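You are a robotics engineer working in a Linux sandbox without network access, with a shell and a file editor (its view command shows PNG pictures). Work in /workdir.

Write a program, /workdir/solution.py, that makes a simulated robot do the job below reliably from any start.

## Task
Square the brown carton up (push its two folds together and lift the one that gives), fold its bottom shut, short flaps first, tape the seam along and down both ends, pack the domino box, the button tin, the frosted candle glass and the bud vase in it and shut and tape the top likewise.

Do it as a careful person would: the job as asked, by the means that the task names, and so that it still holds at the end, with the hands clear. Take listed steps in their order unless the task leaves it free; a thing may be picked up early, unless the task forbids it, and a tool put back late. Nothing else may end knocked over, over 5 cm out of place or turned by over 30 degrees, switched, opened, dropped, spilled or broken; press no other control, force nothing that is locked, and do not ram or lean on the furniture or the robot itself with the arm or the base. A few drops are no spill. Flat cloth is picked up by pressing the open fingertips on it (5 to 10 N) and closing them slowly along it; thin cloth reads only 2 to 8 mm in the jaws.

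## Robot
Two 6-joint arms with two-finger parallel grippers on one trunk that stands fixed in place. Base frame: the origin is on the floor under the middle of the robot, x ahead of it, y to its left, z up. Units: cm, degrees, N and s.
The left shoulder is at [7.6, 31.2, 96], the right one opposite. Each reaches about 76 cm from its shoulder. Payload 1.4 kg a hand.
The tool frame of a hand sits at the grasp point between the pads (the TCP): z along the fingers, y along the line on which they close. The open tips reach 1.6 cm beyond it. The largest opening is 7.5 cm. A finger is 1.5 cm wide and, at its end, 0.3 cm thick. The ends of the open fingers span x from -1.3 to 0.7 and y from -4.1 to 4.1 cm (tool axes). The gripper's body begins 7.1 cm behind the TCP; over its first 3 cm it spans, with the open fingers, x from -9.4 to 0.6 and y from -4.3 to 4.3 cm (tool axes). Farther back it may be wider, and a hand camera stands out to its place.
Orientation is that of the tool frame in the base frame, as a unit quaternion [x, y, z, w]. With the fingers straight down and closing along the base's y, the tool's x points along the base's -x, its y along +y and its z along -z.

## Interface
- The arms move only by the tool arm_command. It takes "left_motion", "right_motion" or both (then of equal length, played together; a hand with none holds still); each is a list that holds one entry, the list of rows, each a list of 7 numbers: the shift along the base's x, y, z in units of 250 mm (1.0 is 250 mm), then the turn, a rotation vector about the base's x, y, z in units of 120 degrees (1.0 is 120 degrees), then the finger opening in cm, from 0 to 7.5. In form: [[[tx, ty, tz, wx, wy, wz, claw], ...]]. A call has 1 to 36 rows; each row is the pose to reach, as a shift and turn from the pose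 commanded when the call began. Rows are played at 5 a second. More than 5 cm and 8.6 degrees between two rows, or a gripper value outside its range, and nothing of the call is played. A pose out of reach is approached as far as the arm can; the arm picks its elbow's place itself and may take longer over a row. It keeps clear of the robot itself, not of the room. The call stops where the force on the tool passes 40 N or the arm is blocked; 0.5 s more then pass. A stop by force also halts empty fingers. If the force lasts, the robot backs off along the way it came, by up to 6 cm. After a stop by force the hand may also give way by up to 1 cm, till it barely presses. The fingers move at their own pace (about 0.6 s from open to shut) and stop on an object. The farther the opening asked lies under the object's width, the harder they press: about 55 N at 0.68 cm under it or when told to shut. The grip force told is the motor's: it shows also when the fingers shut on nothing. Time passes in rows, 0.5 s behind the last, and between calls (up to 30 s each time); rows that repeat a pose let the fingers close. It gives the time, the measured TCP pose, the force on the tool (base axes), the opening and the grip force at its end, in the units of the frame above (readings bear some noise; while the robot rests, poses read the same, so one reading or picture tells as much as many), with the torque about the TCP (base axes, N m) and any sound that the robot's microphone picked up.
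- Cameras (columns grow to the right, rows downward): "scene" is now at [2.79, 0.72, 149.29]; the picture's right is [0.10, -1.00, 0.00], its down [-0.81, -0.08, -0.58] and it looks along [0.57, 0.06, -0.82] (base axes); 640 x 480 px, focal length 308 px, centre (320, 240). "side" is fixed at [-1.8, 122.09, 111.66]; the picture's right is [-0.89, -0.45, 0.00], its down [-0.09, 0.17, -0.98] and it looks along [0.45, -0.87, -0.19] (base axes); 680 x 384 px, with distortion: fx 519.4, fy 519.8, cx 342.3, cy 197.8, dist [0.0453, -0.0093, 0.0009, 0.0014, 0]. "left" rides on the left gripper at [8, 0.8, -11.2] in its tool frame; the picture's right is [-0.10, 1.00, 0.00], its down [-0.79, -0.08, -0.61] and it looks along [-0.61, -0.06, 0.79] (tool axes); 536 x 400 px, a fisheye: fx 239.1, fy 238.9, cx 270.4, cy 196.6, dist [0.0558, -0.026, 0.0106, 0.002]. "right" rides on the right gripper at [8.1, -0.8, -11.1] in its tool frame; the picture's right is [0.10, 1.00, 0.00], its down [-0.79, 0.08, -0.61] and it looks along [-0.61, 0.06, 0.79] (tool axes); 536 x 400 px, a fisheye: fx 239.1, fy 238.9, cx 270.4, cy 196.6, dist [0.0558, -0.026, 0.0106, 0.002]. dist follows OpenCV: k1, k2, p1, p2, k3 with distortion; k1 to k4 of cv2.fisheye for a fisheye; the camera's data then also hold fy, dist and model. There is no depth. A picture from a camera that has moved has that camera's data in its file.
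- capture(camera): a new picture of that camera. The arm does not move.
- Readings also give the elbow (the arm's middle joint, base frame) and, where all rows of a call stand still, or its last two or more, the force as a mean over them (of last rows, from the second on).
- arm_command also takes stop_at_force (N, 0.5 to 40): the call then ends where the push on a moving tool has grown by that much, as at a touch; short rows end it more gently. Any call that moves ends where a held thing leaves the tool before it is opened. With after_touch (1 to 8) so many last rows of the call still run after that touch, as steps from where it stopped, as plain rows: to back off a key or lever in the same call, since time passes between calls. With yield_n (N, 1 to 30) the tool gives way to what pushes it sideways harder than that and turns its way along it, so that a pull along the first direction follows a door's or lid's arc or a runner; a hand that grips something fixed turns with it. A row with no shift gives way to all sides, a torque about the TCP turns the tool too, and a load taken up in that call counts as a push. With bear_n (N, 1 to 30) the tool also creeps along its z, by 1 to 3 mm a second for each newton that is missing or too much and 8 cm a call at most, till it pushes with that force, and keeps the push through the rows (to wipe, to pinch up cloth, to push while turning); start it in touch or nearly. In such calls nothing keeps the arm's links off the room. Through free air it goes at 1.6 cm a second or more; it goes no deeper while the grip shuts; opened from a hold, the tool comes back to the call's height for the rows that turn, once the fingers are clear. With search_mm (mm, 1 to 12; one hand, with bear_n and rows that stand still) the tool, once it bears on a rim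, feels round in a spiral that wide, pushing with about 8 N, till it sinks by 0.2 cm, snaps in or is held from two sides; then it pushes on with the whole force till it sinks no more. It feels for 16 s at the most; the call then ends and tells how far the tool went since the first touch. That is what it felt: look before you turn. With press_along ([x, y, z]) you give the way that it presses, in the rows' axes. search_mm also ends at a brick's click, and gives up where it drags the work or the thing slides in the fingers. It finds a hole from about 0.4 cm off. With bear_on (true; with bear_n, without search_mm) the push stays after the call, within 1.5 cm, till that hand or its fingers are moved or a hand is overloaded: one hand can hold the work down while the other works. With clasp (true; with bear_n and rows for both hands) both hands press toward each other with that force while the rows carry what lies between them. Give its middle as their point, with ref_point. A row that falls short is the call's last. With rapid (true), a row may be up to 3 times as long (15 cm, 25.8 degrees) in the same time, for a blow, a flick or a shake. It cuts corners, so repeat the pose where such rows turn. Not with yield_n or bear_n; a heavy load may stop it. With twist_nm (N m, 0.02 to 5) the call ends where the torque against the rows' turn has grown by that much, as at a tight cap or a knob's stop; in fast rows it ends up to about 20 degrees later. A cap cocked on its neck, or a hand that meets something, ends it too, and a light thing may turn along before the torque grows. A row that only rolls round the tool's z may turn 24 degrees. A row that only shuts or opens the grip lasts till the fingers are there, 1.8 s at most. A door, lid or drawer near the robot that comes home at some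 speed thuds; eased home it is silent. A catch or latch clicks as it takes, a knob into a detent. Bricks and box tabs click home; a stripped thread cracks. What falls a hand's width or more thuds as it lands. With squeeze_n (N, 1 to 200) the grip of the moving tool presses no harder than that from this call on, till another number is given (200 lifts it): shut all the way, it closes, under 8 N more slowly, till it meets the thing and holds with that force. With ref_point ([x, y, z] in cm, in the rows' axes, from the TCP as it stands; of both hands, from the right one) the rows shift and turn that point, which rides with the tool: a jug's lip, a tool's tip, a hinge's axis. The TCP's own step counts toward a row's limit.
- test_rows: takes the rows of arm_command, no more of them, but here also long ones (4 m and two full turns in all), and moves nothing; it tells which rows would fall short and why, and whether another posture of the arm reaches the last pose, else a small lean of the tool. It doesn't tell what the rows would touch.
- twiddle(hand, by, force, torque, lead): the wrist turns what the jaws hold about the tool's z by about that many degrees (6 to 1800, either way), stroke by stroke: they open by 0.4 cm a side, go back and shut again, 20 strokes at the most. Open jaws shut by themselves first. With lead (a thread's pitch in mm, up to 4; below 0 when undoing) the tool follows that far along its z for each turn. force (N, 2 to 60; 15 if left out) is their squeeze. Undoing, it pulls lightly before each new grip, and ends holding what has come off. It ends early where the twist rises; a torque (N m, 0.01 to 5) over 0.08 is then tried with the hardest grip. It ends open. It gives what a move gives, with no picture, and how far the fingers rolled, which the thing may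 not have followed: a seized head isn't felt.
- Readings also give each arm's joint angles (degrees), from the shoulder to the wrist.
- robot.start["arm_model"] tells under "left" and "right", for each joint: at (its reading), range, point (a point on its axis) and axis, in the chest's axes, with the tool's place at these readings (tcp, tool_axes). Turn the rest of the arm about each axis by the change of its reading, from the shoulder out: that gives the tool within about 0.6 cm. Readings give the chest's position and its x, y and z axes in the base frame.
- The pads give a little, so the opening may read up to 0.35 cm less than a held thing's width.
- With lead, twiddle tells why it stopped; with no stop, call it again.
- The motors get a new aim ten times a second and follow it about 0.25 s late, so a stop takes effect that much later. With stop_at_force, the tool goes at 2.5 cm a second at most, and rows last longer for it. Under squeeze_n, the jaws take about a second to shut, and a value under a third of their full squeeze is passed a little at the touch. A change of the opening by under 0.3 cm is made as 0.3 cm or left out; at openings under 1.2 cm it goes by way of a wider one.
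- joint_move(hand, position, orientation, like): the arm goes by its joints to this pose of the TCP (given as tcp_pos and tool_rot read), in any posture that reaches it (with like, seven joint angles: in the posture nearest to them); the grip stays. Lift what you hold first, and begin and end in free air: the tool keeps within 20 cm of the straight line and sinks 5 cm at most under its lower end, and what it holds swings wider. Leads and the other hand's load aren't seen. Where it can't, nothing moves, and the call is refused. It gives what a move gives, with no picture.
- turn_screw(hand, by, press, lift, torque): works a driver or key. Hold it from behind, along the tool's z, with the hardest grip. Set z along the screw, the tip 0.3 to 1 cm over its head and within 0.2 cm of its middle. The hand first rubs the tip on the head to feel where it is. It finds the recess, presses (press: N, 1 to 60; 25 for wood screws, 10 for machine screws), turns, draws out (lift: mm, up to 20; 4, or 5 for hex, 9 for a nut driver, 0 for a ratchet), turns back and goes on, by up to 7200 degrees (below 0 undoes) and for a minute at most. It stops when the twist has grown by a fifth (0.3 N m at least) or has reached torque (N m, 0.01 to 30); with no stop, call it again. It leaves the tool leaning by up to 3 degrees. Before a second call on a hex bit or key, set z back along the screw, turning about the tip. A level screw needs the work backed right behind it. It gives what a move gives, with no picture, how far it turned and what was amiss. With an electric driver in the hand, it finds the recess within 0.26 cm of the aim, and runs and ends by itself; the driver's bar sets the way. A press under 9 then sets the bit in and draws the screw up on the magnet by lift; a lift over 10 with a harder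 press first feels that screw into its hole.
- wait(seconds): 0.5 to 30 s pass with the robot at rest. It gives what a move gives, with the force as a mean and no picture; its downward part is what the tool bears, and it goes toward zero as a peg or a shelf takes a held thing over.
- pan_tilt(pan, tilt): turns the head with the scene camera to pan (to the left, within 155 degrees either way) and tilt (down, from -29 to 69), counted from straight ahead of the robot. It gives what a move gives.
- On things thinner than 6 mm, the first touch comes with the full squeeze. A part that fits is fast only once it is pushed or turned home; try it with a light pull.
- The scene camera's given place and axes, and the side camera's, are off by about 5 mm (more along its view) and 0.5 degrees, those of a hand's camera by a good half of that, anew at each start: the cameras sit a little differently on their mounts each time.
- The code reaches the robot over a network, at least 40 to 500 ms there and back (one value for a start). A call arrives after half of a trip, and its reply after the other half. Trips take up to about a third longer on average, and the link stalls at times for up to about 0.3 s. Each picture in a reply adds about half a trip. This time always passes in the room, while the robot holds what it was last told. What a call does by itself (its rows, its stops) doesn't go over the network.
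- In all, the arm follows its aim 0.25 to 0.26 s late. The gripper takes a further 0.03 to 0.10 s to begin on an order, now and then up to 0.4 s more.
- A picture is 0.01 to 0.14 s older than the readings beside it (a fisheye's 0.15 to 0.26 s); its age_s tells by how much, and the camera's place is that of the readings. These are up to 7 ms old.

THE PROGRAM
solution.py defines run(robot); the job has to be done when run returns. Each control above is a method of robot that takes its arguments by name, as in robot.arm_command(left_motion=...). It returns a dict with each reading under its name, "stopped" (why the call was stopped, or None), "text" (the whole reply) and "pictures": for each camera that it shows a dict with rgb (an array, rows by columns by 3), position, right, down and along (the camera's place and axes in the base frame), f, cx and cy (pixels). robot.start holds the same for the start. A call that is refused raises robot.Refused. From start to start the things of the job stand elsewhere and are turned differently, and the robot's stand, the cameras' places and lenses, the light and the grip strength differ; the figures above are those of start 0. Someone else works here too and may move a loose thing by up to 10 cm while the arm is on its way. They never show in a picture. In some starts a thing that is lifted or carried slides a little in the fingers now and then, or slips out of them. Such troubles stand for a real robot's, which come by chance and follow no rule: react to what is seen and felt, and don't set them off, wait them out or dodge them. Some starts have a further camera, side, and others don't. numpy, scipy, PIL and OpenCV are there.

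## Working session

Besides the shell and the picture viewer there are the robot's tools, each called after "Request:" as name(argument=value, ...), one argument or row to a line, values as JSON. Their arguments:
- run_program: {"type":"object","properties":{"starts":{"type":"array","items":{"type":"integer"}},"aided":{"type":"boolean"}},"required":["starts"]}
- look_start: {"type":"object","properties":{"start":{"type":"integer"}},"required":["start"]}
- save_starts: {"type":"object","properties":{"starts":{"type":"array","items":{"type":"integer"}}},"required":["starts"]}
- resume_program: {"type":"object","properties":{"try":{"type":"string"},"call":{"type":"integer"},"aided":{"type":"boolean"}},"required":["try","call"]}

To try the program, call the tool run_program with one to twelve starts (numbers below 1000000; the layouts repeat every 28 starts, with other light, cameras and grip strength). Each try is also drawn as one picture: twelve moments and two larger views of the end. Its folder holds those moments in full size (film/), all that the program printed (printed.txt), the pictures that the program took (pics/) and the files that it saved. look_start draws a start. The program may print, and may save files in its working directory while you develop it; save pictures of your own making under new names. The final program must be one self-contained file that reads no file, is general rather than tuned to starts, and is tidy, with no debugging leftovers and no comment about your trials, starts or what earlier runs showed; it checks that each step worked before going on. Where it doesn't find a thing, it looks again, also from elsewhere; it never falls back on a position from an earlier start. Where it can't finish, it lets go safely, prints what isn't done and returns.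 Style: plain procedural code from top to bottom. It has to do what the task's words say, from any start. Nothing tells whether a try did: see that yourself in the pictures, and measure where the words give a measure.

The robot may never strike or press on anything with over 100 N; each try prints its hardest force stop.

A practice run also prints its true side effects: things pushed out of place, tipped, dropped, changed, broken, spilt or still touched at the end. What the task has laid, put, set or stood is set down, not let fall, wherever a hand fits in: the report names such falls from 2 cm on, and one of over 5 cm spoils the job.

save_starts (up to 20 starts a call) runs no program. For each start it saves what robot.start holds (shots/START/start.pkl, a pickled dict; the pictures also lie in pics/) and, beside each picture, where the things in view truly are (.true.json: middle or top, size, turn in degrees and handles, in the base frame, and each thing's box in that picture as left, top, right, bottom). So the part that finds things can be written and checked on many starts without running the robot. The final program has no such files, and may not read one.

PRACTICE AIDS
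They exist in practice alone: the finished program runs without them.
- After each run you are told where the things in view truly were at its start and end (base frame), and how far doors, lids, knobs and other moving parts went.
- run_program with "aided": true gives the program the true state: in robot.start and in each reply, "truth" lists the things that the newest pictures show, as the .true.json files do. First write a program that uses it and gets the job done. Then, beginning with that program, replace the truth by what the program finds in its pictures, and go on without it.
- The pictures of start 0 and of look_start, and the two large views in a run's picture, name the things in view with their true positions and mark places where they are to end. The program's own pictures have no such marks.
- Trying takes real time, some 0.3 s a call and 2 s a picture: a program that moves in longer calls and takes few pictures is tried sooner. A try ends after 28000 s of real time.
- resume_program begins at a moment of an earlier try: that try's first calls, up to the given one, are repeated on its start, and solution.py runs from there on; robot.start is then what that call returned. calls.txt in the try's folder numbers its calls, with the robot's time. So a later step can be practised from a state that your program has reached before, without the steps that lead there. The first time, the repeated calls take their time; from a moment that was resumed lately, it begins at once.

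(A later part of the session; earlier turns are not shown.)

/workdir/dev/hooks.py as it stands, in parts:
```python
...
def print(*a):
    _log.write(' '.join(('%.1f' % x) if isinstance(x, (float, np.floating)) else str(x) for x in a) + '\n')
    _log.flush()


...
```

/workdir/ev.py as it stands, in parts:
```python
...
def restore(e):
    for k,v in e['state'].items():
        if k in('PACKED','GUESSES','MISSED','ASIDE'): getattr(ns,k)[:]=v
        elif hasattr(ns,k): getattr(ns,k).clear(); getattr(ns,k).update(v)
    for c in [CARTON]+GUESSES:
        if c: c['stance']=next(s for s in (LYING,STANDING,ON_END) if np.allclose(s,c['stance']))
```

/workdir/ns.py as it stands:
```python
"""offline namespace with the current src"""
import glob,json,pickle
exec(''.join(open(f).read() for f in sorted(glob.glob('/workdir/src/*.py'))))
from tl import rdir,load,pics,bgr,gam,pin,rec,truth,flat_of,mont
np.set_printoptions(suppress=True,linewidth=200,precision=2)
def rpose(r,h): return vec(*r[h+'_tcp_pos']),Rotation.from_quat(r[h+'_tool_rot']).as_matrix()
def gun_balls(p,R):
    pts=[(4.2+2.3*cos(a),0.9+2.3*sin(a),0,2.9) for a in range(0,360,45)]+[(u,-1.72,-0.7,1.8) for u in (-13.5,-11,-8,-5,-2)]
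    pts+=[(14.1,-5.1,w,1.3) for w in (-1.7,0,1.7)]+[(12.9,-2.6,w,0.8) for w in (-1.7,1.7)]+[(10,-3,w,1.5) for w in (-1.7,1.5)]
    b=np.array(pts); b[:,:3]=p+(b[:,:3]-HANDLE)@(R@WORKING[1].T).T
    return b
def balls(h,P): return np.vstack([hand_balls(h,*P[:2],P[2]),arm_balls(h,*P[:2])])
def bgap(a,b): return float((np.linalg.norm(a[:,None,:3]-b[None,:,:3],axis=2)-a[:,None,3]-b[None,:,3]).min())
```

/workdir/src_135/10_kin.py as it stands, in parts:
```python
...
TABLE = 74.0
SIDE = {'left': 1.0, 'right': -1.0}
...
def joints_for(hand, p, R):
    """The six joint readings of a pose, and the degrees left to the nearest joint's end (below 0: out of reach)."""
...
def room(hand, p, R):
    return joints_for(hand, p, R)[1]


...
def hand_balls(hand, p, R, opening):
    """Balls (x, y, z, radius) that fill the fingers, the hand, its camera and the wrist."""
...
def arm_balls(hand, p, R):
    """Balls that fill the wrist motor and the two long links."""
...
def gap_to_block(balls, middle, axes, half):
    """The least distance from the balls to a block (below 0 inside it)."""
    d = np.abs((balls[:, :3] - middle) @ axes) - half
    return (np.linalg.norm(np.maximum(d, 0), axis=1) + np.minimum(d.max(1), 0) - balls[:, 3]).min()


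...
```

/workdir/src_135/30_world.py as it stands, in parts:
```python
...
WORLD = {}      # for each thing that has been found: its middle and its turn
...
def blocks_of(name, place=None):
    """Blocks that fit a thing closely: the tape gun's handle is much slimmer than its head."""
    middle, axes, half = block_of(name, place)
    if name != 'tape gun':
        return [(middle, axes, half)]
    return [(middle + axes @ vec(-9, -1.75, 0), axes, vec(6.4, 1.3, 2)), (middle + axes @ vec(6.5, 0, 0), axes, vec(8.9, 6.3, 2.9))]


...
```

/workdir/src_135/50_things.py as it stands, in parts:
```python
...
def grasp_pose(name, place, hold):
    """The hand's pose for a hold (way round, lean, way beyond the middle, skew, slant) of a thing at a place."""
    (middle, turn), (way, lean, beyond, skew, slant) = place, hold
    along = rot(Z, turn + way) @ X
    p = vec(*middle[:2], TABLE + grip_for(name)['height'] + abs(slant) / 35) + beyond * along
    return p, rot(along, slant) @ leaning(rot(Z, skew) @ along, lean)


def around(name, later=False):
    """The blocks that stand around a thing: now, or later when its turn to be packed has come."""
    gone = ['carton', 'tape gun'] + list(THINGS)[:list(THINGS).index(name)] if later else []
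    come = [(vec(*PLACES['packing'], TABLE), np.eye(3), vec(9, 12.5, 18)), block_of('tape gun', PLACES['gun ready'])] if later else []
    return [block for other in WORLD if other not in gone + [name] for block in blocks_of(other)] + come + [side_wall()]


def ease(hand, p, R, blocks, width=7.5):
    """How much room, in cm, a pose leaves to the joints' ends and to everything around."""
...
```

```bash
cd /workdir && cat t42.py; cat ev.py; ls runs | grep -E 'start(27|55|83|111|139|167|195|223)$'; for r in $(ls -d runs/*_start83 runs/*_start27 | tail -4); do echo $r; grep -A3 'prepare frosted' $r/log.txt | cut -c1-200 | head -8; done
```

```text
from ev import *
for run,n in (('129_start64',139),('131_start92',131),('131_start94',151),('129_start66',150)):
    R=[e for e in rec(run) if e['n']==n+1][0]
    restore(R)
    p=plan_draw('button tin')
    print(run,WORLD['button tin'],p and (p[0],np.degrees(np.arccos(-p[1][2,2])).round(),p[2],p[3]), WORLD['leaflet'])
import ns,re; from ns import *
def caps(run,cam='scene'):
    d=rdir(run)
    nums=[int(m.group(1)) for m in re.finditer(r'#(\d+) capture '+cam,open(d+'/log.txt').read())]
    fs=[f for f in pics(run,cam) if '/000_' not in f][-len(nums):] if nums else []
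    R={}
    for e in rec(run): R.setdefault(e['n'],e)
    return [(n,f,R[n]) for n,f in zip(nums,fs)]
def draw(raw,p,best,size=300):
    P=carton_panels(best)[0]; q=project(p,P.reshape(-1,3)); c=(q.min(0)+q.max(0))/2; h=max(np.ptp(q,axis=0))/2+14; k=size/2/h
    a=cv2.warpAffine(gam(bgr(raw['rgb']),0.75),np.column_stack([np.eye(2),h-c])*k,(size,size),flags=cv2.INTER_CUBIC)
    m=P.mean(1); v=dict(p,tints=a,f=p['f']*k,cx=(p['cx']-c[0]+h)*k,cy=(p['cy']-c[1]+h)*k)
    lab=paint(v,P[np.argsort(m[:,2]-np.linalg.norm(m-p['position'],axis=1))])
    a[:-1,:-1][(lab[1:,:-1]!=lab[:-1,:-1])|(lab[:-1,1:]!=lab[:-1,:-1])]=(255,0,0)
    return a
def restore(e):
    for k,v in e['state'].items():
        if k in('PACKED','GUESSES','MISSED','ASIDE'): getattr(ns,k)[:]=v
        elif hasattr(ns,k): getattr(ns,k).clear(); getattr(ns,k).update(v)
    for c in [CARTON]+GUESSES:
        if c: c['stance']=next(s for s in (LYING,STANDING,ON_END) if np.allclose(s,c['stance']))
120_start27
131_start83
135_start223
136_start223
runs/120_start27
MARK 8 prepare frosted candle glass 86 t=136
#87 capture scene
    look box [0.3, 0.2] 1; tin [0.4, 0.3] 4; vase [0.0, 0.2]; glass [0.1, 0.1]; tall [0.3, 0.1] -2; short [0.3, 0.2] 0; gun [0.1, 0.4] 0
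plan frosted candle glass ('right', (30, 52, 0, 0, 0), (array([ 67., -17.]), np.float64(-17.96940390346213)))
--
MARK 8 prepare frosted candle glass 101 t=163
#102 capture scene
    look box [0.3, 0.2] 1; tin [0.4, 0.3] 4; vase [0.0, 0.2]; glass [-0.1, 0.1]; tall [0.3, 0.1] -4; short [0.3, 0.2] 0; gun [0.1, 0.5] 0
runs/131_start83
MARK 10 prepare frosted candle glass 151 t=241
#152 capture scene
    look box [-0.1, 0.2] 1; tin [0.0, 0.5] 4; vase [-0.3, -0.3]; glass [-0.4, -0.1]; tall [0.0, 0.4] -4; short [0.0, 0.5] 0; gun [-0.3, -0.2] 1
plan frosted candle glass ('right', (30, 52, 0, 0, 0), (array([ 67., -16.]), np.float64(-17.074000875294047)))
--
MARK 10 prepare frosted candle glass 170 t=271
#171 capture scene
    look box [-0.1, 0.2] 1; tin [-0.1, 0.4] 6; vase [-0.2, -0.3]; glass [-0.3, -0.1]; tall [0.0, 0.4] -4; short [0.0, 0.5] 0; gun [-0.4, -0.2] 1
```

```bash
cd /workdir && cat src/30_world.py src/35_hands.py
```

```text
# ---------------------------------------------------------------- what stands on the table

SIZE = {
    'domino box': (11.0, 5.0, 3.4), 'button tin': (8.5, 5.2, 3.4), 'frosted candle glass': (5.4, 5.4, 6.4),
    'bud vase': (4.8, 4.8, 7.2), 'tape gun': (30.7, 12.5, 5.8), 'tall shaker': (7.6, 3.9, 9.5),
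    'short shaker': (6.0, 3.9, 5.5), 'leaflet': (1.0, 42.0, 29.7),
}
WORLD = {}      # for each thing that has been found: its middle and its turn
EDGES = {}      # the table's near, right and left edge
PACKED = []     # the things that are in the carton
PLACES = {}     # where the carton is to be for each kind of work
CARTON = {}     # how the carton was last seen
GUESSES = []    # how it may have become since

# How the carton's axes (across, along, toward the end being worked on) lie in each of its stances.
LYING = np.column_stack([Z, Y, -X])
STANDING = np.eye(3)
ON_END = np.column_stack([-Y, Z, -X])
FLAT = 88.7     # the shear of the flat carton
TAPING = 79.0   # the carton's turn for taping, at which the gun's arm reaches both ends and passes the other arm


def block_of(name, place=None):
    """The middle, axes and half sizes of a block round a thing, where it stands or at another place."""
    (middle, turn), size = place or WORLD[name], vec(*SIZE[name])
    axes = rot(Z, turn) @ rot(Y, 30 * (name == 'leaflet'))
    return vec(*middle[:2], TABLE) + axes[:, 2] * size[2] / 2, axes, size / 2


def blocks_of(name, place=None):
    """Blocks that fit a thing closely: the tape gun's handle is much slimmer than its head."""
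    middle, axes, half = block_of(name, place)
    if name != 'tape gun':
        return [(middle, axes, half)]
    return [(middle + axes @ vec(-9, -1.75, 0), axes, vec(6.4, 1.3, 2)), (middle + axes @ vec(6.5, 0, 0), axes, vec(8.9, 6.3, 2.9))]


def side_wall():
    """The room's wall that runs along the table's right edge, as a block."""
    return vec(50, EDGES['right'] - 11.5, 100), np.eye(3), vec(80, 10, 100)


def is_round(name):
    return SIZE[name][0] == SIZE[name][1]


def has_toppled(name):
    return name in TOPPLED and not is_round(name)


def inside_table(p):
    return np.min([p[0] - EDGES['near'], p[1] - EDGES['right'], EDGES['left'] - p[1]], axis=0)


# ---------------------------------------------------------------- taking things and setting them down

# How each thing is gripped for packing: the height, the lean, and for each hand that can do it how far beyond the
# thing's middle it grips and where in the carton (across, along) it then has room to go down.
THINGS = {
    'domino box': dict(height=2.4, lean=24, hands=dict(left=(1.8, 3.9, -4.2), right=(3.9, 3.9, 3.0))),
    'button tin': dict(height=2.4, lean=20, hands=dict(left=(2.0, -3.8, -3.7), right=(3.0, -3.8, 2.6))),
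    'bud vase': dict(height=6.5, lean=48, hands=dict(right=(0.4, 2.7, 9.3))),
    'frosted candle glass': dict(height=4.6, lean=45, hands=dict(right=(0.0, -2.7, 7.8))),
}
TOPPLED = {
    'bud vase': dict(height=2.6, lean=35, hands=dict(right=(0.0, 2.7, 7.2))),
    'frosted candle glass': dict(height=2.9, lean=35, hands=dict(right=(0.0, -2.7, 7.5))),
}
# The least and the most that the fingers read, their squeeze, the weight, and how far ahead of the middle that bears.
HANDLING = {
    'domino box': (2.9, 5.6, 30, 1.8, 0), 'button tin': (2.9, 5.8, 30, 1.0, 0), 'bud vase': (1.9, 3.3, 30, 1.0, 0),
    'frosted candle glass': (4.3, 6.0, 30, 1.0, 0), 'tape gun': (1.4, 2.8, 200, 5.5, 3),
}
CARRY = 101.0
TRIED = {}      # where each thing lay when a hand last went for it in vain
MISSED = []     # the things that the fingers have shut beside since they last held one


def grip_for(name):
    return (TOPPLED if has_toppled(name) else THINGS)[name]


def hover(hand, p, R, width):
    """A pose at carrying height over p, drawn in toward the shoulder as far as the arm's reach asks."""
    p = vec(*p[:2], max(CARRY, p[2]))
    inward = unit(vec(6, 30 * SIDE[hand], p[2]) - p)
    for _ in range(20):
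        if joints_for(hand, p, R)[0][2] > 40:
            break
        p = p + inward
    return p, reachable(hand, p, R), width


def rise(hand, width):
    """Lifts the hand straight up, and on to carrying height."""
    p, R, _ = AIM[hand]
    move(**{hand: (p + 3 * Z, R, width)}, speed=8)
    move(**{hand: [(p + 9 * Z, reachable(hand, p + 9 * Z, R), width), hover(hand, p + 9 * Z, R, width)]}, speed=15)


def seen_aside(hand, name):
    """How far the hand's camera sees a thing off its place, square to the line of sight; None if it is not there."""
    pic = picture(hand)
    claim(pic, parts_of('leaflet'))
    shows, (middle, turn) = fit_thing(pic, name, WORLD[name], reach=5)
    off = vec(*(middle - WORLD[name][0][:2]), 0)
    sight = unit(vec(*middle, TABLE + SIZE[name][2] / 2) - pic['position'])
    aside = unit(pose(hand)[1][:, 1] * vec(1, 1, 0))
    aside = aside * (off @ aside) if name == 'tape gun' else off - sight * (off @ sight)
    print('hand sees', name, shows * 10, off, turn - WORLD[name][1], aside)
    there = shows > 0.2 and np.linalg.norm(aside) < 2.8 and np.linalg.norm(off) < 5.5 and abs(turn - WORLD[name][1]) < 16
    return aside if there else None


def take(hand, name, p, R):
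    """Takes hold of a thing, steering by the hand's camera, and deeper after a miss.

    The camera has to see the thing there, unless it has lain there since the last try."""
    (middle, turn), (least, most, squeeze, weight, ahead) = WORLD[name], HANDLING[name]
    before, TRIED[name] = TRIED.get(name, vec(0, 0)), middle[:2]
    over, off = vec(*p[:2], TABLE + SIZE[name][2] + 3), 0 * Z
    move(**{hand: swing(hand, hover(hand, p, R, 7.5)) + [(over + 2 * Z, R, 7.5), (over, R, 7.5)]})
    for spot in (over - 0.5 * Z, p + 0.5 * min(MISSED.count(name), 2) * R[:, 2]):
        aside = seen_aside(hand, name)
        if aside is None and np.linalg.norm(before - middle[:2]) > 1:
            look(hand, [name])
            raise Trouble(f'the {name} is not where it was')
        off = off if aside is None else aside * vec(0.75, 0.75, 1.0)
        move(**{hand: (spot + off, R, 7.5)}, speed=6)
    grip(hand, 0, squeeze)
    print('width', name, opening(hand) * 10); tell(name)
    if not least < opening(hand) < (6 if has_toppled(name) else most):
        MISSED.append(name)
        look(hand, [name])
        raise Trouble(f'the {name} was missed')
    MISSED.clear()
    del TRIED[name]
    TAKEN[hand] = AIM[hand][:2]
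    LOAD[hand] = (weight, R.T @ (vec(*middle[:2], p[2]) + ahead * rot(Z, turn) @ X - p))


def let_go(hand, width):
    """Takes the push off a thing that has been set down, and opens the fingers."""
    p, R, _ = AIM[hand]
    LOAD[hand] = EMPTY
    move(**{hand: (vec(*p[:2], max(p[2], pose(hand)[0][2] - 0.3)), R, 0)})
    grip(hand, width)


def lower(hand, p, R):
    """Lowers the thing in the hand the last bit, lets go when the table bears it, and rises."""
    move(**{hand: (p + 4 * Z, R, 0)}, speed=10, turn=30)
    move(**{hand: (vec(*p[:2], min(p[2], TAKEN[hand][0][2]) - 0.3), R, 0)}, speed=4)
    let_go(hand, 7.5)
    rise(hand, 7.5)


def set_down(hand, p, R):
    move(**{hand: swing(hand, hover(hand, p, R, 0)) + [(p + 9 * Z, reachable(hand, p + 9 * Z, R), 0)]}, speed=15, turn=35)
    lower(hand, p, R)


def withdraw():
    """After a mishap: backs both hands off, puts back what one of them still carries, and takes them out to the sides."""
    ways = {}
    for hand in SIDE:
        LOAD[hand] = LOAD[hand] if opening(hand) > 1.2 else EMPTY
        (p, R), empty = pose(hand), LOAD[hand] is EMPTY
        width, back = min(opening(hand) + 2.2, 7.5) * empty, p + 2 * Z - 2.5 * R[:, 2]
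        top = hover(hand, vec(*back[:2], 104 if empty else min(p[2] + 14, 116)), R, width)
        halfway = vec(*back[:2], (back[2] + top[0][2]) / 2)
        ways[hand] = [(p, R, AIM[hand][2])] + [(p, R, width)] * 4 + [(back, R, width), (halfway, R, width), top]
    move(**ways, speed=10)
    for hand in SIDE:
        if LOAD[hand] is not EMPTY:
            set_down(hand, *TAKEN[hand])
    rest('left', 'right')
```

```bash
cd /workdir && cat src/10_kin.py && cat > t44.py <<'E'
from ev import *
for run,n in (('136_start223',161),('131_start83',151)):
    R=[e for e in rec(run) if e['n']==n+2][0]
    restore(R)
    name='frosted candle glass'
    print(run,{k:(np.round(v[0],1),round(v[1])) for k,v in WORLD.items()})
    B=around(name)
    names=[o for o in WORLD if o!=name for b in blocks_of(o)]+['wall']
    out=[]
    for hand in SIDE:
      for way in range(-90,91,5):
        for lean in (20,35,45,52,56,60,65,70):
            p,Rr=grasp_pose(name,WORLD[name],(way,lean,0,0,0))
            e=ease(hand,p,Rr,B)
            if e>-3:
                fist=hand_balls(hand,p,Rr,7.5); balls=np.vstack([fist,arm_balls(hand,p,Rr)])
                g=[gap_to_block(balls,*b) for b in B]
                out.append((round(e,2),hand,way,lean,round(room(hand,p,Rr),1),round(room(hand,p+5*Z,Rr),1),round(min(g),1),names[int(np.argmin(g))],round((balls[:,2]-balls[:,3]).min()-TABLE+1,1),joints_for(hand,p,Rr)[0].round()))
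    for o in sorted(out,key=lambda o:-o[0])[:10]: print(o)
E
./py t44.py
```

```text
"""Makes up a flat carton, tapes its bottom, packs four things in it, and shuts and tapes its top.

Lengths are in cm, angles in degrees, forces in N. A pose is (place, axes) or (place, axes, opening).
"""
import itertools

import cv2
import numpy as np
from scipy import ndimage, optimize
from scipy.spatial.transform import Rotation

X, Y, Z = np.eye(3)
TABLE = 74.0
SIDE = {'left': 1.0, 'right': -1.0}
OTHER = {'left': 'right', 'right': 'left'}
DOWN = np.diag([-1.0, 1.0, -1.0])


class Trouble(Exception):
    """A step did not work."""


# ---------------------------------------------------------------- geometry

def vec(*numbers):
    return np.array(numbers, float)


def unit(v):
    return np.asarray(v, float) / np.linalg.norm(v)


def capped(v, length):
    return v * min(1.0, length / max(np.linalg.norm(v), 1e-6))


def sin(angle):
    return np.sin(np.radians(angle))


def cos(angle):
    return np.cos(np.radians(angle))


def bearing(v):
    return np.degrees(np.arctan2(v[1], v[0]))


def wrap(angle, period=360):
    return (angle + period / 2) % period - period / 2


def turned(v):
    return cv2.Rodrigues(np.radians(v))[0]


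def rot(axis, angle):
    return turned(unit(axis) * angle)


def rotvec(R):
    return Rotation.from_matrix(R).as_rotvec(degrees=True)


def frame(z, x):
    """Tool axes with the fingers along z and the camera side as near to x as may be."""
    z = unit(z)
    x = unit(x - z * np.dot(x, z))
    return np.column_stack([x, np.cross(z, x), z])


def leaning(toward, lean):
    """Tool axes with the fingers down, but pointing toward this side by lean; the camera is on the other side."""
    return frame(toward * sin(lean) - Z * cos(lean), -toward)


# ---------------------------------------------------------------- the arms

LOW = vec(-148, -88, 2, -88, 2, -118)
HIGH = vec(173, 118, 175, 88, 178, 118)
STIFFNESS = vec(80, 80, 80, 10, 10, 10)
# How far the readings are off: the joints' zeros, the arm's root, and the camera's shift and turn on its mount.
FLAWS = {name: np.zeros(15) for name in ('left', 'right', 'scene')}
FLAWLESS = np.zeros(15)


def joints_for(hand, p, R):
    """The six joint readings of a pose, and the degrees left to the nearest joint's end (below 0: out of reach)."""
    s, flaws = SIDE[hand], FLAWS[hand]
    w = p - 16.63 * R[:, 2] - 4.4 * R[:, 0] - vec(6, 30 * s, 96) - flaws[6:9]
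    pan = bearing(w)
    A = rot(Z, -pan) @ R
    pitch = bearing((A[2, 2], A[0, 2])) % 360
    lean = np.degrees(np.arcsin(np.clip(A[1, 2], -1, 1)))
    out, up = np.hypot(w[0], w[1]) - 2 - 7.4 * sin(pitch), w[2] - 7.4 * cos(pitch)
    stretch = (out ** 2 + up ** 2 - 26.4 ** 2 - 25.224 ** 2) / (2 * 26.4 * 25.224)
    bend = np.degrees(np.arccos(np.clip(stretch, -1, 1)))
    shoulder = bearing((up, out)) - bearing((26.4 + 25.224 * cos(bend), 25.224 * sin(bend)))
    elbow = bend + 13.76
    roll = bearing(((rot(Y, pitch) @ rot(X, -lean)).T @ A)[:, 0])
    q = vec(-s * pan, shoulder, elbow, pitch - shoulder - elbow, 90 + s * lean, -s * roll) - flaws[:6]
    return q, min((q - LOW).min(), (HIGH - q).min(), bend - 10 if stretch < 1 else -10 - 100 * (stretch - 1))


def chain(hand, q, flaws=None):
    """The tool's place and axes at these joint readings, with a point on each joint's axis and that axis."""
    s, flaws = SIDE[hand], FLAWS[hand] if flaws is None else flaws
    p, R = vec(6, 30 * s, 96) + flaws[6:9], np.eye(3)
    links = (((0, 0, 0), -s * Z, 0), ((2, 0, 0), Y, 0), ((0, 0, 26.4), Y, 90), ((24.5, 0, 6), Y, 90),
             ((0, 0, -7.4), s * X, 90), ((0, 0, 0), s * Z, 0))
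    points, axes = [], []
    for (shift, axis, zero), angle in zip(links, q + flaws[:6]):
        p = p + R @ shift
        points.append(p)
        axes.append(R @ axis)
        R = R @ turned(axis * (angle - zero))
    return p + R @ vec(-4.4, 0, -16.63), R @ DOWN, np.array(points), np.array(axes)


def room(hand, p, R):
    return joints_for(hand, p, R)[1]


def reachable(hand, p, R, margin=3.0):
    """The tool's axes, turned as little as is needed for the arm to reach p."""
    for _ in range(30):
        if room(hand, p, R) >= margin:
            break
        R = max((rot(axis, d) @ R for axis in (X, Y, Z) for d in (-1.5, 1.5)), key=lambda Q: room(hand, p, Q))
    return R


def bending(hand, q, push, at):
    """How far the soft joints give when a point of the tool pushes with this force."""
    p, R, points, axes = chain(hand, q)
    return np.degrees(np.cross(axes, (p + R @ at - points) / 100) @ push / STIFFNESS)


def loaded(hand, p, R, push, at=(0, 0, 1.3)):
    """The pose to ask for so that the arm rests at p, R while a point of the tool pushes with this force."""
    q = joints_for(hand, p, R)[0]
    return chain(hand, q + bending(hand, q, push, at))[:2]


def tips_at(hand, tip, R, opening, push=(0, 0, 0)):
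    """The pose that puts the point between the fingertips at tip, pushing with this force."""
    R = reachable(hand, tip - 1.5 * R[:, 2], R, 5)
    return (*loaded(hand, tip - 1.5 * R[:, 2], R, push), opening)


def hand_balls(hand, p, R, opening):
    """Balls (x, y, z, radius) that fill the fingers, the hand, its camera and the wrist."""
    balls = []
    for z, back, half in ((1.3, -0.7, 0.2), (0.2, -1.8, 0.35), (-1.2, -3.0, 0.55), (-2.8, -4.4, 0.75),
                          (-4.4, -6.0, 0.95), (-6.0, -8.3, 1.15)):
        for x in np.linspace(0.6 - half, back, int(2 - back / 1.3)):
            balls += [(x, s * (opening / 2 + half), z, half) for s in (1, -1)]
    balls += [(x, y, -8.0, 0.95) for x in np.linspace(-8.6, -0.2, 6) for y in np.linspace(-3.5, 3.5, 5)]
    balls += [(-4.4, 0, z, 3.0) for z in (-11, -13, -15, -17.5)] + [(-8.2, 0, -9.6, 1.5)]
    balls += [(x, 0.6 * SIDE[hand], -11.8, 0.6) for x in (0, 1.5, 3, 4.5, 6)] + [(8.4, 0.8 * SIDE[hand], -11.8, 1.9)]
    balls = np.array(balls)
    balls[:, :3] = p + balls[:, :3] @ R.T
    return balls


def arm_balls(hand, p, R):
    """Balls that fill the wrist motor and the two long links."""
    _, _, points, axes = chain(hand, joints_for(hand, p, R)[0])
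    balls = [(*(points[4] + SIDE[hand] * d * axes[4]), 4.0) for d in (0.0, 4.0, 8.0)]
    for a, b in ((3, 2), (2, 1)):
        balls += [(*(points[a] + f * (points[b] - points[a])), 4.5) for f in np.linspace(0, 1, 7)]
    return np.array(balls)


def gap_to_block(balls, middle, axes, half):
    """The least distance from the balls to a block (below 0 inside it)."""
    d = np.abs((balls[:, :3] - middle) @ axes) - half
    return (np.linalg.norm(np.maximum(d, 0), axis=1) + np.minimum(d.max(1), 0) - balls[:, 3]).min()


def gap_to_trunk(balls):
    return (np.maximum(balls[:, 0] - 16.5, balls[:, 2] - 91.5) - balls[:, 3]).min()
136_start223 {'leaflet': (array([77.2,  7.5]), -1), 'carton': (array([48.4, -8.2, 74.3]), 0), 'tape gun': (array([ 44.2, -47.4]), 6), 'tall shaker': (array([41.3, 26.2]), 98), 'short shaker': (array([37.2, 40.3]), 80), 'bud vase': (array([ 35.7, -34.3]), 0), 'button tin': (array([57.4, 48.5]), 25), 'domino box': (array([61.1, 36. ]), 6), 'frosted candle glass': (array([69.1, -3.7]), 0)}
(np.float64(1.65), 'right', 5, 56, np.float64(12.9), np.float64(10.3), np.float64(1.6), 'carton', np.float64(3.3), array([ 26.,  79.,  37.,  11., 107.,  12.]))
(np.float64(1.65), 'right', 10, 56, np.float64(16.7), np.float64(14.6), np.float64(1.6), 'carton', np.float64(3.3), array([ 25.,  77.,  41.,   8., 102.,   9.]))
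(np.float64(1.65), 'right', 15, 56, np.float64(19.0), np.float64(17.1), np.float64(1.6), 'carton', np.float64(3.3), array([24., 76., 43.,  6., 97.,  5.]))
(np.float64(1.65), 'right', 20, 56, np.float64(20.0), np.float64(18.2), np.float64(1.6), 'carton', np.float64(3.3), array([23., 76., 44.,  6., 92.,  2.]))
(np.float64(1.65), 'right', 25, 56, np.float64(20.0), np.float64(18.2), np.float64(1.6), 'carton', np.float64(3.3), array([22., 76., 44.,  6., 87., -1.]))
(np.float64(1.65), 'right', 30, 56, np.float64(18.9), np.float64(17.0), np.float64(1.6), 'carton', np.float64(3.3), array([21., 76., 43.,  6., 82., -5.]))
(np.float64(1.65), 'right', 35, 56, np.float64(16.6), np.float64(14.4), np.float64(1.6), 'carton', np.float64(3.3), array([20., 77., 41.,  8., 77., -8.]))
(np.float64(1.65), 'right', 40, 56, np.float64(12.7), np.float64(10.1), np.float64(1.6), 'carton', np.float64(3.3), array([ 19.,  79.,  37.,  11.,  73., -12.]))
(np.float64(1.63), 'right', 0, 56, np.float64(6.6), np.float64(2.5), np.float64(1.6), 'carton', np.float64(3.3), array([ 27.,  82.,  31.,  16., 112.,  16.]))
(np.float64(1.5), 'right', 45, 56, np.float64(6.2), np.float64(2.0), np.float64(1.6), 'carton', np.float64(3.3), array([ 18.,  82.,  30.,  16.,  68., -15.]))
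131_start83 {'leaflet': (array([77.1,  7.8]), -3), 'carton': (array([48.5, -8.1, 74.3]), 2), 'tape gun': (array([ 43.8, -46.5]), 6), 'tall shaker': (array([41.5, 26.4]), -85), 'short shaker': (array([37.5, 40.5]), 80), 'bud vase': (array([ 65.3, -30.1]), 0), 'button tin': (array([57. , 48.5]), 23), 'domino box': (array([60.9, 35.9]), 187), 'frosted candle glass': (array([68.8, -3.8]), 0)}
(2.5, 'right', 15, 52, np.float64(12.6), np.float64(8.8), np.float64(2.7), 'carton', np.float64(4.3), array([24., 78., 37., 15., 96.,  7.]))
(2.5, 'right', 20, 52, np.float64(13.9), np.float64(10.3), np.float64(2.7), 'carton', np.float64(4.3), array([23., 77., 38., 14., 92.,  3.]))
(2.5, 'right', 25, 52, np.float64(13.9), np.float64(10.3), np.float64(2.7), 'carton', np.float64(4.3), array([22., 77., 38., 14., 87., -1.]))
(2.5, 'right', 30, 52, np.float64(12.5), np.float64(8.7), np.float64(2.7), 'carton', np.float64(4.3), array([21., 78., 37., 15., 83., -4.]))
(np.float64(2.3), 'right', 10, 52, np.float64(9.8), np.float64(5.2), np.float64(2.7), 'carton', np.float64(4.3), array([ 25.,  79.,  34.,  17., 101.,  10.]))
(np.float64(2.26), 'right', 35, 52, np.float64(9.7), np.float64(5.0), np.float64(2.7), 'carton', np.float64(4.3), array([20., 79., 34., 17., 78., -8.]))
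(np.float64(1.65), 'right', 0, 56, np.float64(14.0), np.float64(11.4), np.float64(1.6), 'carton', np.float64(3.3), array([ 27.,  78.,  38.,  12., 111.,  17.]))
(np.float64(1.65), 'right', 5, 56, np.float64(18.8), np.float64(16.8), np.float64(1.6), 'carton', np.float64(3.3), array([ 26.,  76.,  43.,   8., 107.,  13.]))
(np.float64(1.65), 'right', 10, 56, np.float64(21.9), np.float64(20.2), np.float64(1.6), 'carton', np.float64(3.3), array([ 25.,  75.,  46.,   6., 102.,  10.]))
(np.float64(1.65), 'right', 15, 56, np.float64(23.8), np.float64(22.2), np.float64(1.6), 'carton', np.float64(3.3), array([24., 74., 48.,  4., 97.,  6.]))
```

```bash
cd /workdir && grep -n -B6 -A3 'out of reach' runs/136_start215/log.txt | cut -c1-260 | head -60; cat src/45_tape.py
```

```text
560-#313 t=569 | L [48.1 -2.5 93.4] e[ 4.9 -4.7  9. ] r[-17. -16.  -1.] F[ -2.   1. -20.] g5.91  
561-ROLL [12.6  0.3 51.  -4.5  0. ] -> [ 1.  13.2 -2.2] trim [-0.2  0.3 -2.1] ['snap [ 0.  -0.1 -0.1]']
562-#314 t=571 | R [ 22.1   0.5 109.4] e[0.6 0.7 3.6] r[ 6. -5. -0.] F[ -6. -12.  -3.] g2.19  
563-#315 t=574 | R [ 26.7 -15.7 121. ] e[1.3 0.1 3.8] r[ 5. -6.  0.] F[  1.  -5. -10.] g2.19  
564-#316 t=578 | L [ 50.    5.4 100.7] e[-0.4  0.6 -1.9] r[2. 2. 0.] F[-1.  1.  4.] g5.98  
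565-     wall 87.8 bot 90 90 90 -
566:#317 t=586 | R [ 46.7 -44.9 112.1] e[ 2.3 13.2 27.2] r[-14. -24.  53.] F[ 54.  -4. -57.] g2.19  ['right hand out of reach, approached as far as the arm can: row 36 (row 36: joint 4 at its end (1 is at the shoulder); short by 1.5 cm and 5.0 degrees)']
567-#318 joint_move 
568-IN seal:1855 set_down:928 move:1990
569:Trouble: a pose was out of reach
570-#319 t=591 | L [ 46.5   8.9 102.9] e[-0.7  0.4 -1.1] r[ 2.  1. -1.] F[ 0. -0.  2.] g7.47 | R [ 40.6 -43.5 116.2] e[-0.1  0.4  0.2] r[ 1. -1.  0.] F[-0. -0. -1.] g2.19  
571-#320 t=595 | R [ 44.7 -58.1  85.6] e[0.3 0.1 0.7] r[ 1. -1. -0.] F[ 0. -0. -2.] g2.19  
572-#321 t=596 | R [ 44.8 -58.2  80.5] e[ 0.4 -0.1  0.6] r[ 0. -1. -0.] F[-0. -0. -2.] g2.19  
--
1116-ROLL [12.6  0.3 51.  -4.5  0. ] -> [-1.6 13.4 -2. ] trim [ 0.5  0.4 -0.7] ['snap [-0.3 -0.   0.3]']
1117-#590 t=1101 | R [ 23.8   3.2 101. ] e[1.  0.6 3. ] r[ 5. -4. -1.] F[-6. -8. -2.] g2.19  
1118-#591 t=1104 | R [ 26.7 -13.5 113.8] e[1.3 0.3 4. ] r[ 5. -8. -0.] F[ -9. -16.  -6.] g2.19  
1119-#592 t=1108 | L [51.4  5.9 93.8] e[-0.3  0.7 -1.4] r[2. 1. 0.] F[-0. -0.  3.] g5.96  
1120-     wall 88.5 bot - 90 - - top 90 90 90 90 [47.6 -3.6 79.2] 78.7
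1121-#593 t=1116 | R [ 47.3 -46.3 109.3] e[ 2.  12.  24.4] r[-11. -17.  40.] F[ 46.  -4. -56.] g2.19  
1122:#594 t=1118 | R [ 48.2 -49.5 108.5] e[ 2.9  8.8 23.6] r[-11. -15.  32.] F[ 42.  -6. -53.] g2.19  ['right hand out of reach, approached as far as the arm can: row 2 (row 2: joint 4 at its end (1 is at the shoulder); short by 1.0 cm and 3.0 degrees)']
1123-#595 joint_move 
1124-IN seal:1855 set_down:928 move:1990
1125:Trouble: a pose was out of reach
1126-#596 t=1123 | L [ 44.7  11.2 103. ] e[-0.6  0.5 -1. ] r[ 2.  1. -0.] F[ 0. -0.  2.] g7.45 | R [ 38.1 -45.2 116.3] e[-0.   0.5  0.3] r[ 1. -1.  0.] F[-0. -1. -1.] g2.19  
1127-#597 t=1126 | R [ 45.4 -58.4  85.4] e[ 0.1 -0.2  0.5] r[ 1. -1. -0.] F[ 0. -0. -2.] g2.19  
1128-#598 t=1128 | R [ 45.4 -58.3  80.4] e[ 0.2 -0.   0.5] r[ 1. -1. -0.] F[-0. -0. -2.] g2.19  


# ---------------------------------------------------------------- the tape gun

# Points in the gun's own axes: toward its nose, toward its roll, and up as it lies on the table.
HANDLE = vec(-5.3, -1.72, -0.7)
ROLLER = vec(14.1, -5.1, 0)
# The two holds on the gun: the point that is gripped, and the tool's axes.
CARRYING = (vec(-8.5, -1.72, -0.7), DOWN)
WORKING = (HANDLE, rot(Y, -10) @ DOWN @ rot(Z, 180))
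ASIDE = -0.3 * X        # how far across the seam the left hand has to aim, as far as that has been felt


def gun_grasp(place, point, axes):
    B = rot(Z, place[1])
    return vec(*place[0][:2], TABLE + 2.6) + B @ point, B @ axes


def gun_at(mid, A, spot, tilt, ahead=0.0, down=0.0, roller=ROLLER):
    """The pose with the roller at a spot (across, along, up) of the carton, pushing along the seam and down.

    Where the arm would be nearly stretched, the gun is tilted less."""
    for slope in tilt - np.arange(11):
        nose, roll = A @ vec(0, -cos(slope), -sin(slope)), A @ vec(0, -sin(slope), cos(slope))
        B = np.column_stack([nose, roll, np.cross(nose, roll)])
        p, R = mid + A @ spot + B @ (HANDLE - roller), B @ WORKING[1]
        if joints_for('right', p, R)[0][2] > 48:
            break
    return (*loaded('right', p, R, ahead * A[:, 1] - down * Z, WORKING[1].T @ (roller - HANDLE)), 0)


def on_gun(points):
    """Where the arm's readings put these points of the gun in the hand."""
    p, R = pose('right')
    return p + (points - HANDLE) @ WORKING[1] @ R.T


def roller_astray(pic, A):
    """How far from where the arm's readings put it a picture shows the band of yellow tape under the roller."""
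    band = on_gun(ROLLER + rounded((0.3, -2.4), (0.3, 2.4), middle=(0.85, -0.7)))
    view = zoomed(pic, band, 5, 220)
    yellow = np.clip(-6 * view['tints'][..., 1] - 2, -1, 1)

    def worth(off):
        inside = paint(view, [band + A @ vec(*off, 0)]) > 0
        return yellow[inside].sum() / max(inside.sum(), 1) - spill(yellow, inside) - 0.003 * np.linalg.norm(off) ** 3
    starts = itertools.product((-2, 0, 2), range(-3, 4))
    off, shows = max((climb(worth, start, vec(0.8, 0.8)) for start in starts), key=lambda found: found[1])
    print('roller', off, shows * 10)
    return vec(*off, 0) * (shows > 0.1)


def bare(camera, mid, A, line):
    """How many cm of a line on the carton, with a point every half cm, show no tape."""
    pic = picture(camera)
    spots = mid + (np.array(line)[:, None] + np.arange(-1.0, 1.1, 0.5)[:, None] * X) @ A.T
    tape = sample(likeness(pic['tints'], 'orange'), project(pic, spots))
    print('tape', camera, ''.join('%d' % np.clip(5 * (v + 1), 0, 9) for v in tape.mean(1)))
    return 0.5 * (tape.mean(1) < 0.3).sum()


def taped(mid, A):
    """Tells whether the seam and both ends show tape. The far end is seen by the right hand's camera, past a finger."""
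    heights = np.arange(2, 4.6, 0.5)
    seam = [(0, along, 5.6) for along in np.arange(-10.5, 10.6, 0.5)]
    if bare('scene', mid, A, seam + [(0, 11.4, up) for up in heights]) >= 1:
        return False
    p, R = mid + A @ vec(-8, -18, 9), leaning(rot(Z, 60) @ X, 45) @ rot(Z, -60)
    before = (p + vec(-9, -4, 4), R, 7.5)
    move(right=swing('right', before) + [(p, R, 7.5)], speed=15)
    missing = bare('right', mid, A, [(0, -11.4, up - 1) for up in heights])
    move(right=before, speed=15)
    rest('right')
    return missing < 2


def tape(mid, A, strokes):
    """Holds the flaps shut and runs the gun up the far end, along the seam and down the near end.

    The stroke is added to strokes once the far end is taped. Before each edge the push is taken off, or the soft
    arm would fling the roller over it."""
    roller = ROLLER.copy()  # where the roller truly is in the gun's axes, as far as that has been seen and felt
    trim = np.zeros(3)      # how much farther the arm has to be sent to get it to a spot
    sounds = []

    def go(along, up, tilt, ahead=0.0, down=0.0, free=(0, 0)):
        spot, droop = vec(0, along, up), 3 * (roller - ROLLER)[1]
        sounds.append(move(right=gun_at(mid, A, spot + trim, tilt + droop, ahead, down, roller), speed=5, turn=20))
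        at = A.T @ (on_gun(roller) - mid)
        trim[:] = np.clip(trim + np.clip(spot - at, -2, 2) * vec(0.4, *free), -2.5, 2.5)
        roll_log((along, up, tilt, ahead, down), at, trim, sounds[-1] + ' ' + str(roller - ROLLER))
        if abs(at[0]) > 3 or (down > 3 and (at[2] < 4 or at[1] < along - 2.5)):
            raise Trouble('the roller has left the seam')
        return at

    def truly_off(by):
        roller[:] += WORKING[1] @ pose('right')[1].T @ A @ by

    def astride_seam(along, up, down, width, lean, ahead=0.0):
        R = leaning(-A @ rot(Z, -24) @ Y, lean)
        return tips_at('left', mid + A @ (ASIDE + vec(0, along, up)), R, width, ahead * A[:, 1] - down * Z)

    def beside_seam(across, up, down, lean, ahead=0.0):
        return tips_at('left', mid + A @ vec(across, -2, up), leaning(-A[:, 0], lean), 6, ahead * A[:, 1] - down * Z)

    # Shut the flaps, and see where the carton and the roller have got to.
    move(left=swing('left', astride_seam(5.5, 16, 0, 7.5, 34)))
    move(left=[astride_seam(5.5, *step) for step in ((9.5, 0, 7.5, 34), (7.5, 10, 7.5, 34), (6, 16, 6, 34),
                                                     (6, 18, 5.5, 34, -1.5))], speed=6); angles()
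    across, _, up = A.T @ (fingertips('left') - mid) - ASIDE
    print('press', across, up, ASIDE[0])
    move(right=swing('right', gun_at(mid, A, vec(-14, -12, 12), 72)), speed=12, turn=30)
    move(right=gun_at(mid, A, vec(-8.5, -12, 9), 77), speed=5)
    call('wait', seconds=1)
    pic = picture('scene')
    _, shows, numbers = fit_carton(pic, vec(*carton_numbers()[:4], 90, 90, 90, 90))
    print('held', shows * 10, numbers, numbers[:3] - carton_numbers()[:3])
    if shows < 0.2 or (not strokes and (abs(across) > 2.2 or up < 3.8 or numbers[4:6].min() < 62)):
        ASIDE[0] = np.clip(ASIDE[0] - np.clip(across, -1, 1), -2.3, 1.7)
        raise Trouble('the flaps do not lie shut')
    expect(mid=numbers[:2], turn=numbers[2], flaps=[90, 90, 90, 90])
    mid, A = vec(*numbers[:2], mid[2]), rot(Z, numbers[2]); mark('aim')
    truly_off(roller_astray(pic, A) - (0.25, -0.5, 1.0)[len(strokes) % 3] * X)

    # The far end. Fresh tape is heard to rip off the roll; if it is not, the roller is too far to one side.
    go(-15, 8, 78)
    for dodge in (0, 1.1, -2.2):
        truly_off(dodge * X)
        go(-14.5, 0.4, 84)
        go(-14.5, -0.8, 84, free=(0, 0.6))
        sounds.clear()
        at, up = go(-12.6, -0.8, 84, 7), -0.8
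        while at[2] < 3.5 and up < 8:
            up += 1.2 if at[2] < 1.5 else 0.7
            at = go(-12.6, up, 84, 7)
        if 'rip' in ''.join(sounds):
            break
        go(-13.5, up, 84)
    else:
        raise Trouble('the tape does not stick to the far end')
    strokes.append(mid)
    up = min(up, at[2] + 0.5)
    at = go(-12.6, up, 83, 1.5)
    truly_off(np.clip(-12.3 - at[1], -1.5, 1) * (at[1] < -10.6) * Y)
    while at[2] < 5.8 and up < 12:
        up += 0.8
        at = go(-12.6, up, 83, 1.5)

    # The seam. Halfway, the left hand makes way for the gun.
    for _ in range(6):
        if go(-9.6, 6.9, 80, 0, 0.5, (0.5, 0))[1] > -10.3:
            break
    for along, tilt, down in ((-10.2, 77, 4), (-10.0, 75, 8), (-7.5, 73, 9)):
        go(along, 6.7, tilt, 0, down, (0.6, 0))
    move(left=astride_seam(6, 6, 14, 5.5, 47), speed=6, turn=20)
    at = go(-3, 6.7, 72, 0, 9, (0.6, 0))
    truly_off(vec(-0.15, 0, 6.5 - at[2])); mark('half')
    move(left=[astride_seam(7, 6, 0, 5.5, 47), astride_seam(8, 8.5, 0, 5.5, 47)], speed=8); angles()
    move(left=[shifted('left', 12 * A[:, 0], 6), beside_seam(13, 10, 0, 47)])
    move(left=[beside_seam(*step, 47) for step in ((6, 8, 0), (5.7, 6, 0), (5.7, 6, 17))], speed=6); angles()
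    for along, tilt, down in ((3, 55, 9), (7, 46, 9), (10.2, 41, 8)):
        truly_off((6.5 - go(along, 6.7, tilt, 0, down, (0.6, 0))[2]) * Z)

    # The near end, with the left hand back by the seam, and a tilt that brings the blade to the tape.
    move(left=[beside_seam(*step) for step in ((5.7, 6, 0, 47), (5.7, 8, 0, 47), (2, 8, 0, 34), (2, 6, 0, 34), (2, 6, 20, 34),
                                               (2, 6, 20, 34, 2.5))], speed=8); angles()
    go(11.0, 6.7, 40, 0, 3)
    truly_off(0.55 * X)
    for along, up in ((14.2, 6.9), (14.2, 3.8), (13.4, 3.4)):
        go(along, up, 38, free=(0.6, 0.6 * (up < 5)))
    for up, push in ((3.3, 3), (3.3, 7), (1.5, 7), (0.2, 7), (0.2, 7), (0.2, 7)):
        if go(12.6, up, 38 if up > 3 else 41, -push, 0, (0, 0.6))[2] < 0.7:
            break
    for tilt, push in ((46, 6), (51, 4.5), (55, 3)):
        if 'snap' not in ''.join(sounds).split('rip')[-1]:
            go(12.6, 0.3, tilt, -push)
    move(right=gun_at(mid, A, vec(0, 16, 2), 50, roller=roller), speed=5)
    move(right=[gun_at(mid, A, vec(0, 17, 13), 55), gun_at(mid, A, vec(-15, 9, 14), 48)], speed=12)
    move(left=[beside_seam(*step) for step in ((2, 6, 20, 34), (2, 6, 0, 34), (9, 15, 0, 47))], speed=8); angles()
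```

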